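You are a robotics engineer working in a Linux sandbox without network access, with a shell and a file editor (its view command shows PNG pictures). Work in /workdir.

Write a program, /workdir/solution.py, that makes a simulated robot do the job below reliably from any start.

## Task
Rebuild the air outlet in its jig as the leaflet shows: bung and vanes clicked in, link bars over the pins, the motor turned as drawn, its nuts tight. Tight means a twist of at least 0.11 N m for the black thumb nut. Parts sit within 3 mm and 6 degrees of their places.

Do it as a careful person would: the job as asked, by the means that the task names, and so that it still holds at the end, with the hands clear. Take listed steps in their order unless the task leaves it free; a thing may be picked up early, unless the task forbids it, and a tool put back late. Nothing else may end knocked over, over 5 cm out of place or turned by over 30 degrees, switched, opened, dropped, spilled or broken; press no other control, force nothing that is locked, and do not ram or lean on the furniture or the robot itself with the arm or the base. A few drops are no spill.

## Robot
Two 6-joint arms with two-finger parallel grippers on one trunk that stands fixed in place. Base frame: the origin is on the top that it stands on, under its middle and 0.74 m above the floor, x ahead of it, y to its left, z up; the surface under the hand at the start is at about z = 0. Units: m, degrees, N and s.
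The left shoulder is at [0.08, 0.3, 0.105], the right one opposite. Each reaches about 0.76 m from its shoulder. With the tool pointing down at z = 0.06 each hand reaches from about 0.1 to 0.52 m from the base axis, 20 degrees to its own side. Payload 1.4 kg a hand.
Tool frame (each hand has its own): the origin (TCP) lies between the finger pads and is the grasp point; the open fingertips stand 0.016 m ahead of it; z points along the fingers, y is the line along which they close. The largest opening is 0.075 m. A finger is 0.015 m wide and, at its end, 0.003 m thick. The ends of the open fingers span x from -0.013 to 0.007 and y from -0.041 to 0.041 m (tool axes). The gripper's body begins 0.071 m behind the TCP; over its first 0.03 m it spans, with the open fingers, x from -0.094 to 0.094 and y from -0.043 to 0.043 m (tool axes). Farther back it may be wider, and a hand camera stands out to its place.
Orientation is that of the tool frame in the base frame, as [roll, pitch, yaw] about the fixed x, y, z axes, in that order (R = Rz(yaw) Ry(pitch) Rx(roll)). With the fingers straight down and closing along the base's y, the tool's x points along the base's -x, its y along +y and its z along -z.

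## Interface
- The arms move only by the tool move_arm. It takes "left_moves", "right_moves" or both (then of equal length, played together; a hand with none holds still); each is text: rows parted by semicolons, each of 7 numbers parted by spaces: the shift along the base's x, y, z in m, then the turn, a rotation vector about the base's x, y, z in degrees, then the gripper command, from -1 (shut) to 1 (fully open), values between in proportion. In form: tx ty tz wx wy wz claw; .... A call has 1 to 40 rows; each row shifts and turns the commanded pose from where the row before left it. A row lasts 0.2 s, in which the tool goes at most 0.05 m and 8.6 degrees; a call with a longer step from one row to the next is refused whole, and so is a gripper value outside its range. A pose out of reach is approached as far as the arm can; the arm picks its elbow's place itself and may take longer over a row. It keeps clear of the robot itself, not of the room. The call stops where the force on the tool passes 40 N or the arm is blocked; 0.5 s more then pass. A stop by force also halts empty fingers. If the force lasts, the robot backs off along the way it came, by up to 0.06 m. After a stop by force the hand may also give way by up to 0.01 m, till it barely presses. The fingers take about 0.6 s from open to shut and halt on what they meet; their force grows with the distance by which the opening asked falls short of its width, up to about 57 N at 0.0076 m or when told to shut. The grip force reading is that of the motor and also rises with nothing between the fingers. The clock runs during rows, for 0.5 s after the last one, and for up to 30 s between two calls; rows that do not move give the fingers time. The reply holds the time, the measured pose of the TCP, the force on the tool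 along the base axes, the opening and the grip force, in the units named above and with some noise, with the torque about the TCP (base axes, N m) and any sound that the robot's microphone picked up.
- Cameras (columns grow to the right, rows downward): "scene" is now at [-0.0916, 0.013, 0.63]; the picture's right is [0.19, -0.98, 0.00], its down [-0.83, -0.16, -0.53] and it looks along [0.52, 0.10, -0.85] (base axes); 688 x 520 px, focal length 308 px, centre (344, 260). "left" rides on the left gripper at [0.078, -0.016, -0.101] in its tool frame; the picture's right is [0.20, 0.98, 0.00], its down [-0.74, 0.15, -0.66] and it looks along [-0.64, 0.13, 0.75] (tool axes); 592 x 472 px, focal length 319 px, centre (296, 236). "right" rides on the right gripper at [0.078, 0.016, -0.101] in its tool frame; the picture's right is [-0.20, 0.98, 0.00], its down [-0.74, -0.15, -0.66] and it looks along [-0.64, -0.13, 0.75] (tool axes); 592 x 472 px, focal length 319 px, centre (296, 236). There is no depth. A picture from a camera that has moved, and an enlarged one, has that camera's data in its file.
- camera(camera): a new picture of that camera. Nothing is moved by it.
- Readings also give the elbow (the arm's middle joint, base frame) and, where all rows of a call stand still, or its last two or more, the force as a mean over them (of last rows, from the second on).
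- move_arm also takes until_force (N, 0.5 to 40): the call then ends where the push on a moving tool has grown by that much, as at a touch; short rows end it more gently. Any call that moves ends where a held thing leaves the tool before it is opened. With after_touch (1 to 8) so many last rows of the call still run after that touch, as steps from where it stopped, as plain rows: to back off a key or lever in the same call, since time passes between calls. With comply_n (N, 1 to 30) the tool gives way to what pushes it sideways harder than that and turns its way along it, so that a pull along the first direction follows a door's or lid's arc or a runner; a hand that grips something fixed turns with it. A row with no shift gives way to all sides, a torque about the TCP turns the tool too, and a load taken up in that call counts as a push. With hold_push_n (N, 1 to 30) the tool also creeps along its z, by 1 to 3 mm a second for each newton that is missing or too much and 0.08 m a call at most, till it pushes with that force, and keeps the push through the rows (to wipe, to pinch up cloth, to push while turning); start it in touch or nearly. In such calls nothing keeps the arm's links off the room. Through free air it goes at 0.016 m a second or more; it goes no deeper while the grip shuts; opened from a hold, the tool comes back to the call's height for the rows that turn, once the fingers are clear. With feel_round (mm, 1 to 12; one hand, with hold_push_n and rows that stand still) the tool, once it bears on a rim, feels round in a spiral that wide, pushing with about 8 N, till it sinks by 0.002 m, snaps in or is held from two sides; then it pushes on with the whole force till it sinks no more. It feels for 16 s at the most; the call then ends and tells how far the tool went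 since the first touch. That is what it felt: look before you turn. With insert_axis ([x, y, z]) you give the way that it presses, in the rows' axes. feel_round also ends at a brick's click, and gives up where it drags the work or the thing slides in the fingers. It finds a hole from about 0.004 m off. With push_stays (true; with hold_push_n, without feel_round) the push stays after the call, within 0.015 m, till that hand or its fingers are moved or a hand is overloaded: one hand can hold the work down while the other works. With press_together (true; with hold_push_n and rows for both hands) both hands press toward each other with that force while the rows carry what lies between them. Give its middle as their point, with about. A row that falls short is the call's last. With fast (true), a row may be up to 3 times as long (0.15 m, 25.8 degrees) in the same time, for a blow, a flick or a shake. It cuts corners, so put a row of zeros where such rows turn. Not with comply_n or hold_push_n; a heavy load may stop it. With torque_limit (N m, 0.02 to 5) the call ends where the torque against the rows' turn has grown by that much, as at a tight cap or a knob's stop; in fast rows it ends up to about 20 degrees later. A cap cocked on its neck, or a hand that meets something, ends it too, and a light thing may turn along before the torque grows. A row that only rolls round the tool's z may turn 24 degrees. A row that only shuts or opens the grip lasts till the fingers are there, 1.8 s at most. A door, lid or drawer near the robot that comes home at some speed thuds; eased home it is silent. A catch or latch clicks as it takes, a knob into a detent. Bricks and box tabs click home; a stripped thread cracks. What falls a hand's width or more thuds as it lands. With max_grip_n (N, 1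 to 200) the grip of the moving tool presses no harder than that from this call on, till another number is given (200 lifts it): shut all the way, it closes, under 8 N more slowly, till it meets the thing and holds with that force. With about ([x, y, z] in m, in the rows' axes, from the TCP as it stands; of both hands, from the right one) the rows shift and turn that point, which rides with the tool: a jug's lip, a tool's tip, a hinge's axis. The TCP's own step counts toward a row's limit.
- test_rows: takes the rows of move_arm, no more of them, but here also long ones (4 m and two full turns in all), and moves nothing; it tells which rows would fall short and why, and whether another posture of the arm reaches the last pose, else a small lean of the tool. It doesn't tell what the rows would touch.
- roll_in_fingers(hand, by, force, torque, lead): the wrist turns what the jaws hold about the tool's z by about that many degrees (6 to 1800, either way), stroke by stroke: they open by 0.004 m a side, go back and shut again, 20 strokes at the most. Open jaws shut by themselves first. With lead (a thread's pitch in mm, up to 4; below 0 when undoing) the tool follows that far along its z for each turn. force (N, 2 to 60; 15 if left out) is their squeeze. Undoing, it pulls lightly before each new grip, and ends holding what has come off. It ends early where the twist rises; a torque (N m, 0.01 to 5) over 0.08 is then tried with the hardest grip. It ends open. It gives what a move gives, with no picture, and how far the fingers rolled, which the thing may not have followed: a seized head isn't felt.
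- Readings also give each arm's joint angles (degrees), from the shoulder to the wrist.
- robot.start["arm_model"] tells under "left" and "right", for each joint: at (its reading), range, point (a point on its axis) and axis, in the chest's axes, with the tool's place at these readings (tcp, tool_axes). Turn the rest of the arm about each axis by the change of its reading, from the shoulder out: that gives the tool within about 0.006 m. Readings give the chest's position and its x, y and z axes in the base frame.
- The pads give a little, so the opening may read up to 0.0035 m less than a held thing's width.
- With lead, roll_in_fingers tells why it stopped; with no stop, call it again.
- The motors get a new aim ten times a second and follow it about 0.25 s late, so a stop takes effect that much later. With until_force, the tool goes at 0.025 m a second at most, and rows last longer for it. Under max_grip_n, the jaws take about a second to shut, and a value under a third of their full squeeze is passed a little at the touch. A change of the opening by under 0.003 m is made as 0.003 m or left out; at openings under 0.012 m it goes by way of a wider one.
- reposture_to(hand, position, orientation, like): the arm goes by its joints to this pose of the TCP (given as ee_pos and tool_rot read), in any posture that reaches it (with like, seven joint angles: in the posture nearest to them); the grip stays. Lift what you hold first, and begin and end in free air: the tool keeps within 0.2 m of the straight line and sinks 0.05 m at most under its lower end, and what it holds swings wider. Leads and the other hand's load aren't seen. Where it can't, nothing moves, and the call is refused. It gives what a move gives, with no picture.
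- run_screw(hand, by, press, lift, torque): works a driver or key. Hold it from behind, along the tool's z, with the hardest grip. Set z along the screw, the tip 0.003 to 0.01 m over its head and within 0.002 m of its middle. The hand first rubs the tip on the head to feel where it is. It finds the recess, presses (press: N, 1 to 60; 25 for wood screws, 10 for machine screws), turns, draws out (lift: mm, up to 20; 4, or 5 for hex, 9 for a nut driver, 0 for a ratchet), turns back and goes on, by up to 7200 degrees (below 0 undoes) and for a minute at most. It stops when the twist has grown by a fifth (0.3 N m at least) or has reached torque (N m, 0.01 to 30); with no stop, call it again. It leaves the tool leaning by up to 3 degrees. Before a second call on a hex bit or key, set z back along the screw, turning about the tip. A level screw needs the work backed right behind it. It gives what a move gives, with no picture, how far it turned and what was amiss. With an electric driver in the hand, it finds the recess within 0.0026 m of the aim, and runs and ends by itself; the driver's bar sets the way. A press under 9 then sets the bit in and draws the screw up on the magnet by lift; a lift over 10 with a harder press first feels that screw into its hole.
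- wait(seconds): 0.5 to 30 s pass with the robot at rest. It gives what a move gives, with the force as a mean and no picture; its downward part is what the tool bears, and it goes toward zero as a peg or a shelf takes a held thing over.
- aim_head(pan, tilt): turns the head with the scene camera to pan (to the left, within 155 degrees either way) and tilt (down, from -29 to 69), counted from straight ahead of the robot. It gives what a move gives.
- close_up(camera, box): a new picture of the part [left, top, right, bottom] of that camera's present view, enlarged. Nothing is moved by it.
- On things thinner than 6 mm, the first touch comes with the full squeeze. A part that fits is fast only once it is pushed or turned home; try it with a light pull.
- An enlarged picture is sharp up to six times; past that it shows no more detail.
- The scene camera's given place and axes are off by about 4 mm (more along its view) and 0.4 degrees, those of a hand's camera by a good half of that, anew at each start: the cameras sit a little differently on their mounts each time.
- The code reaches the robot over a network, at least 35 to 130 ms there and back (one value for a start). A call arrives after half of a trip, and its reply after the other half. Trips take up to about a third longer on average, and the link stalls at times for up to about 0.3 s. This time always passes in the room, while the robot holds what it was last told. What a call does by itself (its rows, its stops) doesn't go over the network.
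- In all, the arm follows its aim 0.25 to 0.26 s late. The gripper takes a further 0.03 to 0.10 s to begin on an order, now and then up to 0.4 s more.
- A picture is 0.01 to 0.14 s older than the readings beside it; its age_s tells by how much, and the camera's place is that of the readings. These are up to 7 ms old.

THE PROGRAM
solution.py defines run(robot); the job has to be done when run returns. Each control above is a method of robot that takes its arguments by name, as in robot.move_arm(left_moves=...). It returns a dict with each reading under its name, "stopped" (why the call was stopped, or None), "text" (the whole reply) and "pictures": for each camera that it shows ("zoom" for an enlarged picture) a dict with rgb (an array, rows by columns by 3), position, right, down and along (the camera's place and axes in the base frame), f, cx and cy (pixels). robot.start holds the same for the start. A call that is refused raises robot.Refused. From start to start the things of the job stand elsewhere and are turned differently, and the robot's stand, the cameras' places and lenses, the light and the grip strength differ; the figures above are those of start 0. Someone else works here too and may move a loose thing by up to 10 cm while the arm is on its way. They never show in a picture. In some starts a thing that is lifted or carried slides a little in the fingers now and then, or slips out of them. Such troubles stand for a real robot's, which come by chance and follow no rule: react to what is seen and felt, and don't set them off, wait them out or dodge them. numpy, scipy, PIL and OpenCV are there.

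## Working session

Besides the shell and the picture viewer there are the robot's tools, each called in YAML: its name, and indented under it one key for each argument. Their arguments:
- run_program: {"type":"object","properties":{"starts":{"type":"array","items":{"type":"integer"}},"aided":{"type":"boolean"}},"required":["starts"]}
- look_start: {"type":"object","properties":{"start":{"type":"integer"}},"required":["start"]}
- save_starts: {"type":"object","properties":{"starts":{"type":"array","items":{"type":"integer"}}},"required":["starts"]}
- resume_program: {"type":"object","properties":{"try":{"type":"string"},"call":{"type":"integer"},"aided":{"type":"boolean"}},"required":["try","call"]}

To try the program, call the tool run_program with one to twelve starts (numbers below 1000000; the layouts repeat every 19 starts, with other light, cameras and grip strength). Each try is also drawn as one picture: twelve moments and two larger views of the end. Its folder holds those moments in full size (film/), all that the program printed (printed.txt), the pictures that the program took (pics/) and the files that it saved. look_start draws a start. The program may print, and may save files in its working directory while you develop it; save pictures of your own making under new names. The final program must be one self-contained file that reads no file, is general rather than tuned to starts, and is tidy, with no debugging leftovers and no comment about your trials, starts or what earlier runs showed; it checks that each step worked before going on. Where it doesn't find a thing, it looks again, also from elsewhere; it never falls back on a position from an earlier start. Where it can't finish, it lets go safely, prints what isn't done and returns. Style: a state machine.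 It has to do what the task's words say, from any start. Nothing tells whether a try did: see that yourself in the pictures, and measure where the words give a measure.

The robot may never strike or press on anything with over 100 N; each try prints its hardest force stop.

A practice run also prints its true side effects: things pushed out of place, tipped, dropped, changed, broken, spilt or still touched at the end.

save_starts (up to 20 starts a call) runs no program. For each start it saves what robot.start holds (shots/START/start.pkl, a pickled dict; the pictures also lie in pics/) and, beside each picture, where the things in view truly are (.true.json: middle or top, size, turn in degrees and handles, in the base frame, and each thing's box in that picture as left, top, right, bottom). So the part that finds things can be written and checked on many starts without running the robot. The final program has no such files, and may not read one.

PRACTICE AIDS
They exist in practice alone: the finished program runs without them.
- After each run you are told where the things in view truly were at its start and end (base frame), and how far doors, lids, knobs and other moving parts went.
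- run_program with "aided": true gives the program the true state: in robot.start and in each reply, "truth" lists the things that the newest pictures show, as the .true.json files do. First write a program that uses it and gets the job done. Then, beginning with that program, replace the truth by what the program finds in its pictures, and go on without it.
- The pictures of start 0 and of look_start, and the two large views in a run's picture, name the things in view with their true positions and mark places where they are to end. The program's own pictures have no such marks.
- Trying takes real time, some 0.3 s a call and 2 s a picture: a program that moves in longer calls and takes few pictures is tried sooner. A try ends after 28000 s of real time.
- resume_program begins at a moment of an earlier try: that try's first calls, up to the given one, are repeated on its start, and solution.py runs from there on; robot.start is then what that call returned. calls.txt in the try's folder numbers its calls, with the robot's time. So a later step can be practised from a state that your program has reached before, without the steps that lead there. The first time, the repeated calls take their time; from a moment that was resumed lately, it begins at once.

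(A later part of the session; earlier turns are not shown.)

```bash
cd /workdir && cat src/j_job.py
```

```text
# -------------------------------------------------------------------------- the job

class Hold:
    """A part between the pads.  They centre and square it; in their plane it may shift and turn."""

    def __init__(self, arm, grasp, thing):
        self.arm, self.grasp, self.thing = arm, grasp, thing
        self.pads = inv(grasp.pose) @ grasp.pads
        free = self.freedoms()
        away = as_six(inv(arm.tool() @ self.pads) @ thing.pose @ grasp.pads)
        self.pose = self.pads @ offset(free @ np.linalg.lstsq(free, away, rcond=None)[0]) @ inv(grasp.pads)

    def freedoms(self):
        """The motions that the pads allow, in their axes: up, level, a tilt, and a spin of what is round."""
        up = unit(self.arm.tool()[2, :3] * (1, 0, 1))
        spin = self.grasp.pads[2, :3] * (not self.grasp.flat and not self.thing.kind.round)
        return block_diag(np.c_[up, np.cross(EY, up)], np.c_[EY, spin])

    def doubt(self, up, level, tilt):
        """Covariance in the part's axes of such motions (mm, degrees)."""
        free = self.freedoms() * (up * MM, level * MM, tilt * DEG, max(tilt, 2) * DEG)
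        change = adjoint(inv(self.pose) @ self.pads)
        return change @ (free @ free.T + spread(0.1, 0.4, 0.1, 0.7, 0.1, 0.7)) @ change.T

    def placed(self):
        return self.arm.tool() @ self.pose

    def firm(self):
        return self.arm.gap > 0.45 * self.grasp.width

    def balls(self):
        points = apply(self.pose, self.thing.kind.dots)
        return np.c_[points, np.full(len(points), 2 * MM)]


class Step:
    """One line of the leaflet, and how far it has got."""

    def __init__(self, name, kind, seat):
        self.name, self.kind, self.seat = name, kind, seat
        self.thing, self.done, self.setbacks, self.misses = None, False, 0, 0


class State(Enum):
    SURVEY = auto()
    CHOOSE = auto()
    FIND = auto()
    PLAN = auto()
    PICK = auto()
    SET_DOWN = auto()
    INSERT = auto()
    PRESS = auto()
    RELEASE = auto()
    CHECK = auto()
    REACH_NUT = auto()
    WIND = auto()
    TIGHTEN = auto()
    RECOVER = auto()
    FINISH = auto()
    DONE = auto()


class Job:
    """The state machine.  Each state is the method of its name, which returns the next state."""

    PARK = np.array([0, -25, 95, 70, 90, 0]) * DEG
    PATIENCE = 8
    NUDGES = np.array([(0, 0), (0, 0), (1, 0), (-1, 0), (0, 1), (0, -1), (2, 0), (-2, 0)]) * 1.3 * MM
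    NUT_GRASP = hand((0, 0, 30 * MM))
    NUT_OPENING = 32 * MM

    def __init__(self, robot):
        self.robot = robot
        self.arms = [Arm(robot, side) for side in ("left", "right")]
        self.eyes = {arm: Eye(robot, arm.side, arm) for arm in self.arms}
        self.scene = Eye(robot, "scene")
        self.world = World()
        self.scout = Scout(self.world, self.arms)
        self.steps = [Step(*step) for step in LEAFLET_STEPS]
        self.step, self.arm = self.steps[0], self.arms[0]
        self.move = self.hold = None
        self.views = {arm: [] for arm in self.arms}

    def run(self):
        state = State.SURVEY
        while state is not State.DONE:
            try:
                state = getattr(self, state.name.lower())()
            except (Setback, self.robot.Refused) as trouble:
                print("%s, %s: %s" % (self.step.name, state.name.lower(), trouble))
                self.step.setbacks += 1
                state = State.RECOVER if self.step.setbacks < self.PATIENCE else State.FINISH

    # -- getting about

    @property
    def eye(self):
        return self.eyes[self.arm]

    @property
    def seat(self):
        return self.world.frame @ self.step.seat

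    def space(self, arm, without=(), parked=True, caution=1.0):
        other, = (a for a in self.arms if a is not arm)
        return Space(self.world, arm, other, self.PARK if parked else other.true_angles(), without, caution)

    def travel(self, posture):
        """Takes the working arm, with what it holds, to a posture."""
        hold = self.hold
        space = self.space(self.arm, [hold.thing] if hold else [], parked=False)
        way = space.route(posture, self.arm.gap, hold.balls() if hold else Space.NO_LOAD)
        if way is None:
            raise Setback("the %s arm finds no clear way" % self.arm.side)
        self.arm.travel(way)
        if hold and not hold.firm():
            raise Setback("the part has slipped out")

    def use(self, arm):
        """Makes an arm the working one; the other gets out of its way."""
        if arm is not self.arm and np.abs(self.arm.true_angles() - self.PARK).max() > 6 * DEG:
            self.travel(self.PARK)
        self.arm = arm

    def best_view(self, arm, points, weights):
        """The new viewpoint from which an arm sees the most of some points, and how much that is."""
        eye, q = self.eyes[arm], self.space(arm).viewpoints()
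        cameras = arm.chain.tool(q) @ eye.mount
        seen = (points - cameras[:, None, :3, 3]) @ cameras[:, :3, :3]
        pixels = eye.whole.project(seen)
        shown = eye.whole.shows(pixels, 10) & (eye.whole.sample(pixels, eye.whole.covered)[..., 0] == 0)
        worth = (shown * sharpness(seen, eye.whole.f)) @ weights
        for before in self.views[arm]:
            worth *= 1 - np.exp(-np.sum((q - before) ** 2, 1) / (45 * DEG) ** 2)
        return worth.max(), q[worth.argmax()]

    def look_from(self, arm, posture):
        self.use(arm)
        self.views[arm].append(posture)
        self.travel(posture)
        return self.scout.survey(self.eye)

    def search(self, found, most):
        """Looks at ever new parts of the table till something is found."""
        world = self.world
        for _ in range(most):
            if found():
                break
            cells = world.inside(world.CELLS, 0.03)
            worth, posture, arm = max(((*self.best_view(arm, world.CELLS[cells], world.interest[cells]), arm)
                                       for arm in self.arms), key=lambda view: view[0] * (1 + (view[2] is self.arm)))
            self.look_from(arm, posture)
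        return found()

    # -- the states

    def survey(self):
        """Finds the frame, learns both arms' errors from it, and finds the other things."""
        world = self.world
        self.scout.survey(self.scene)
        for arm in self.arms:
            self.arm = arm
            self.travel(self.PARK)
            self.eye.find_mount()
        self.scout.survey(self.scene)
        if not self.search(lambda: world.frame is not None, 8):
            raise Setback("the frame is not found")
        marks = apply(world.frame, spots((0,), np.linspace(-225, 225, 16), DECK)[0])
        for arm in self.arms:
            framed = (self.look_from(arm, self.best_view(arm, marks, np.ones(len(marks)))[1]) for _ in range(7))
            if not all(any(framed) for _ in range(4)):
                raise Setback("the %s camera does not find the frame" % arm.side)
        self.search(lambda: not world.lost(), 10)
        return State.CHOOSE

    def choose(self):
        """Takes up the first step that isn't done, with the leftmost part of its kind."""
        steps = [step for step in self.steps if not step.done]
        if not steps:
            return State.FINISH
        step = self.step = steps[0]
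        if not step.thing:
            taken = [other.thing for other in self.steps]
            step.thing = max((thing for thing in self.world.things if thing.kind is step.kind and thing not in taken),
                             key=lambda thing: -1 if thing.pose is None else thing.pose[1, 3])
        return State.PLAN

    def find(self):
        """Looks for the part where it may be, then everywhere."""
        world, thing = self.world, self.step.thing
        self.views = {arm: [] for arm in self.arms}
        self.scout.survey(self.eye)
        if not self.search(lambda: thing.pose is not None, 6):
            world.interest[:], thing.strayed = 1, True
            self.scout.survey(self.scene)
            if not self.search(lambda: thing.pose is not None, 12):
                raise Setback("it is not found")
        return State.PLAN

    def plan(self):
        thing, hold = self.step.thing, self.hold
        if thing.pose is None:
            return State.FIND
        if thing.fitted:
            return State.CHECK
        for caution in (1, 0.4, -0.2):
            spaces = [self.space(arm, [thing], caution=caution) for arm in self.arms]
            self.move = plan_move(self.world, spaces, thing, self.seat, hold)
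            if self.move:
                break
        else:
            raise Setback("no hand can bring it to its place")
        if hold:
            return State.INSERT if self.move.final else State.SET_DOWN
        thing.pose = thing.pose @ self.move.taken
        return State.PICK

    def pick(self):
        thing, grasp, arm = self.step.thing, self.move.grasp, self.move.arm
        planned = thing.pose
        self.use(arm)
        self.travel(arm.postures(standoff(planned @ grasp.pose)))
        arm.grip(grasp.opening)
        if not self.scout.check(self.eye, thing, 0.03, 7, 7, 3, 1.5, 1.5, 7, flip=True):
            return self.miss()
        if not close_to(thing.pose, planned, 8 * MM, 8 * DEG):
            return State.PLAN
        arm.steer(thing.pose @ grasp.pose @ shift(z=-0.016), 0.01)
        if not self.scout.check(self.eye, thing, 0.018, 1.5, 1.5, 1.5, 1, 1, 2):
            arm.steer(standoff(thing.pose @ grasp.pose), 0.01)
            return self.miss()
        arm.steer(thing.pose @ grasp.pose)
        if not close_to(arm.tool(), thing.pose @ grasp.pose, 1.5 * MM, 1.5 * DEG):
            arm.steer(thing.pose @ grasp.pose, free=False)
        arm.grip(0)
        if not -3.5 * MM < arm.gap - grasp.width < 1.5 * MM or arm.gap < 0.45 * grasp.width:
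            raise Setback("the fingers shut to %.1f mm" % (arm.gap / MM))
        self.hold, thing.board = Hold(arm, grasp, thing), None
        arm.steer(shift(z=0.02) @ arm.tool(), free=False)
        return State.INSERT if self.move.final else State.SET_DOWN

    def miss(self):
        """The part is not where it was: it has to be looked for."""
        thing = self.step.thing
        print("%s: it is not where it was" % self.step.name)
        self.step.setbacks += 0.5
        self.world.forget(thing.board or thing, thing.middle)
        return State.FIND if self.step.setbacks < self.PATIENCE else State.FINISH

    def look_at_load(self, *doubts):
        """Takes a picture of the held part and what is under it, and notes how it lies in the hand.

        The doubts are tried in turn; one that is wider counts only if it gives a better fit.
        """
        hold, eye = self.hold, self.eye
        kind = hold.thing.kind
        picture = eye.look(kind.around(hold.placed(), max(0.015, 0.05 - kind.size / 2)))
        whole = picture.cover
        picture.cover += kind.model.shape.mute().at(inv(eye.mount) @ hold.pose)
        framed = self.scout.take_bearings(eye, picture, [hold.thing])
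        picture.cover = whole
        fits = [locate(kind.model, picture, inv(eye.mount) @ hold.pose, hold.doubt(*doubt)) for doubt in doubts]
        fit = fits[np.argmax([fit.support - 0.03 * k for k, fit in enumerate(fits)])]
        if fit.support > 0.5:
            hold.pose = eye.mount @ fit.pose
        return framed

    def set_down(self):
        arm, hold, put = self.arm, self.hold, self.move.put
        self.travel(arm.postures(shift(z=0.025) @ put @ inv(hold.pose)))
        self.look_at_load((1, 1, 1.5), (5, 1.5, 4), (8, 6, 12))
        arm.steer(put @ inv(hold.pose), 4 * MM, free=False)
        arm.press(put @ inv(hold.pose), -3 * EZ)
        return State.RELEASE

    def insert(self):
        """Brings the part over its seat, lines it up by sight, and lowers it."""
        arm, hold, step = self.arm, self.hold, self.step
        put, entry = shift(*self.NUDGES[step.misses % len(self.NUDGES)]) @ self.move.put, step.kind.entry
        self.travel(arm.postures(shift(z=entry + 0.014) @ put @ inv(hold.pose)))
        self.look_at_load((1, 1, 1.5), (5, 1.5, 4), (8, 6, 12))
        over = shift(z=entry + 0.004) @ put
        arm.steer(over @ inv(hold.pose))
        if not self.look_at_load((0.7, 0.7, 1), (5, 1.5, 4)) and not self.scout.take_bearings(
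                self.eye, self.eye.look(), [hold.thing]):
            raise Setback("the frame is not seen")
        for _ in range(4):
            if close_to(hold.placed(), over, (0.5 * MM, 0.5 * MM, 2.5 * MM), 0.8 * DEG):
                break
            arm.steer(over @ inv(hold.pose))
        arm.clicked = False
        arm.steer(put @ inv(hold.pose), 3 * MM, free=False)
        return State.PRESS

    def press(self):
        """Pushes the part home, harder and harder; if it stands on a rim, it is lifted for a new try."""
        arm, hold, step, put = self.arm, self.hold, self.step, self.move.put

        def height():
            return hold.placed()[2, 3] - put[2, 3]

        home = shift(z=-height()) @ arm.tool()
        for force in range(5, step.kind.push + 1, 4):
            if arm.clicked or (not step.kind.clicks and height() < 0.5 * MM):
                break
            arm.press(home, -force * EZ, put[:3, 3])
            if height() > 0.6 * step.kind.entry and not arm.clicked:
                touch = height()
                arm.steer(shift(z=0.012) @ arm.tool(), free=False)
                hold.pose = inv(arm.tool()) @ shift(z=step.kind.entry - touch) @ hold.placed()
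                step.misses += 1
                raise Setback("it stands %.0f mm over its seat" % (touch / MM))
        arm.press(shift(z=max(height(), 0)) @ home, np.zeros(3))
        if not hold.firm():
            raise Setback("the part has slipped out")
        if step.kind.clicks and not arm.clicked:
            print("%s: no click was heard" % step.name)
        hold.thing.fitted = True
        return State.RELEASE

    def release(self):
        hold, self.hold = self.hold, None
        hold.thing.pose = hold.placed() if hold.thing.fitted else self.move.put
        self.arm.grip(hold.grasp.opening)
        self.arm.steer(self.arm.tool() @ shift(z=-0.03), 8 * MM, free=False)
        return State.PLAN

    def check(self):
        """Looks whether the part sits where it should."""
        step, thing, seat = self.step, self.step.thing, self.move.put
        if not self.scout.check(self.eye, thing, 0.025, 1, 1, 2, 1.5, 1.5, 1.5):
            thing.fitted = False
            return self.miss()
        if not close_to(thing.pose, seat, 3 * MM, 6 * DEG):
            thing.fitted = False
            raise Setback("it does not sit in its place")
        if step.kind is NUTS:
            return State.REACH_NUT
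        thing.pose, step.done = seat, True
        return State.CHOOSE

    def nut_tools(self, angles):
        """Tool poses round the nut, turned so far from the arm's line to it."""
        x, y, _ = self.seat[:3, 3]
        bearing = np.arctan2(y - self.arm.chain.points[0, 1], x - self.arm.chain.points[0, 0])
        return flat_pose(x, y, self.step.thing.pose[2, 3], bearing + np.asarray(angles) * DEG) @ self.NUT_GRASP

    def swing(self, start, end, **options):
        angles = np.linspace(start, end, int(abs(end - start) / 7.5) + 2)[1:]
        self.arm.follow(self.arm.postures(self.nut_tools(angles)), **options)

    def look_at_nut(self):
        """Notes how high the nut stands on its stud, and returns that."""
        nut, seat = self.step.thing, self.seat
        nut.pose = shift(z=nut.pose[2, 3] - seat[2, 3]) @ seat
        if not self.scout.check(self.eye, nut, 0.03, 0.4, 0.4, 2, 0.7, 0.7, 0.1):
            raise Setback("the nut is not seen on its stud")
        return nut.pose[2, 3] - seat[2, 3]

    def reach_nut(self):
        """Brings the nearer hand down round the nut, wound up for a stroke."""
        self.use(min(self.arms, key=lambda arm: np.linalg.norm(arm.chain.points[0] - self.seat[:3, 3])))
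        self.travel(self.arm.postures(shift(z=0.025) @ self.nut_tools(90)))
        self.arm.grip(self.NUT_OPENING)
        self.look_at_nut()
        self.arm.steer(self.nut_tools(90))
        self.strokes, self.drag = 0, []
        return State.WIND

    def wind(self):
        """Turns the nut down by half a turn."""
        arm = self.arm
        arm.grip(0, max_grip_n=40)
        if abs(arm.gap - 17 * MM) > 2.5 * MM:
            raise Setback("the fingers shut to %.1f mm" % (arm.gap / MM))
        self.step.thing.pose = shift(z=-0.5 * MM) @ self.step.thing.pose
        try:
            self.swing(90, -90, free=False, rest=0, torque_limit=0.15)
        except Stopped as stop:
            if "torque" not in str(stop):
                raise
            return State.TIGHTEN
        self.drag.append(-arm.torque[2])
        self.wind_back()
        self.strokes += 1
        if self.strokes > 24:
            raise Setback("the nut does not get tight")
        return State.WIND

    def wind_back(self):
        self.arm.grip(self.NUT_OPENING)
        self.swing(wrap(yaw_of(self.arm.tool()) - yaw_of(self.nut_tools(0))) / DEG, 90)
        return self.look_at_nut()

    def tighten(self):
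        """Turns on in small steps till the twist, less the arm's own drag, is twice what is asked."""
        arm = self.arm
        drag = abs(np.median(self.drag or [0.08]))
        arm.grip(0, max_grip_n=200)
        twist = 0
        for _ in range(16):
            arm.send([pose(arm.aim[:3, 3], rot(-2 * DEG * EZ) @ arm.aim[:3, :3])] * 2)
            twist = arm.torque[2] - drag
            if twist > 0.22:
                break
        arm.press(arm.tool(), np.zeros(3))
        if self.wind_back() > (1.5 - THREAD) * MM or twist < 0.22:
            self.strokes += 2
            return State.WIND
        arm.steer(shift(z=0.03) @ arm.tool(), 8 * MM, free=False)
        self.step.done = True
        return State.CHOOSE

    def recover(self):
        """Gets the hand free after a setback, and goes on from what is known."""
        arm, hold = self.arm, self.hold
        if hold and not hold.firm():
            self.world.forget(hold.thing, hold.placed()[:3, 3])
            self.hold = None
        if not self.hold and arm.claw == -1:
            arm.grip(arm.gap + 0.02, max_grip_n=200)
        if not self.hold and arm.tool()[2, 3] < 0.12:
            arm.steer(arm.tool() @ shift(z=-0.03), 8 * MM, free=False)
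        return State.CHOOSE if self.world.frame is not None else State.SURVEY

    def finish(self):
        """Lets go, takes the hands away and tells what isn't done."""
        for arm in [self.arm] + self.arms:
            try:
                self.use(arm)
                self.travel(self.PARK)
            except (Setback, self.robot.Refused) as trouble:
                print("the %s arm is not parked: %s" % (arm.side, trouble))
        left = [step.name for step in self.steps if not step.done]
        print("Not done: " + ", ".join(left) if left else "The outlet is rebuilt.")
        return State.DONE


def run(robot):
    Job(robot).run()
```

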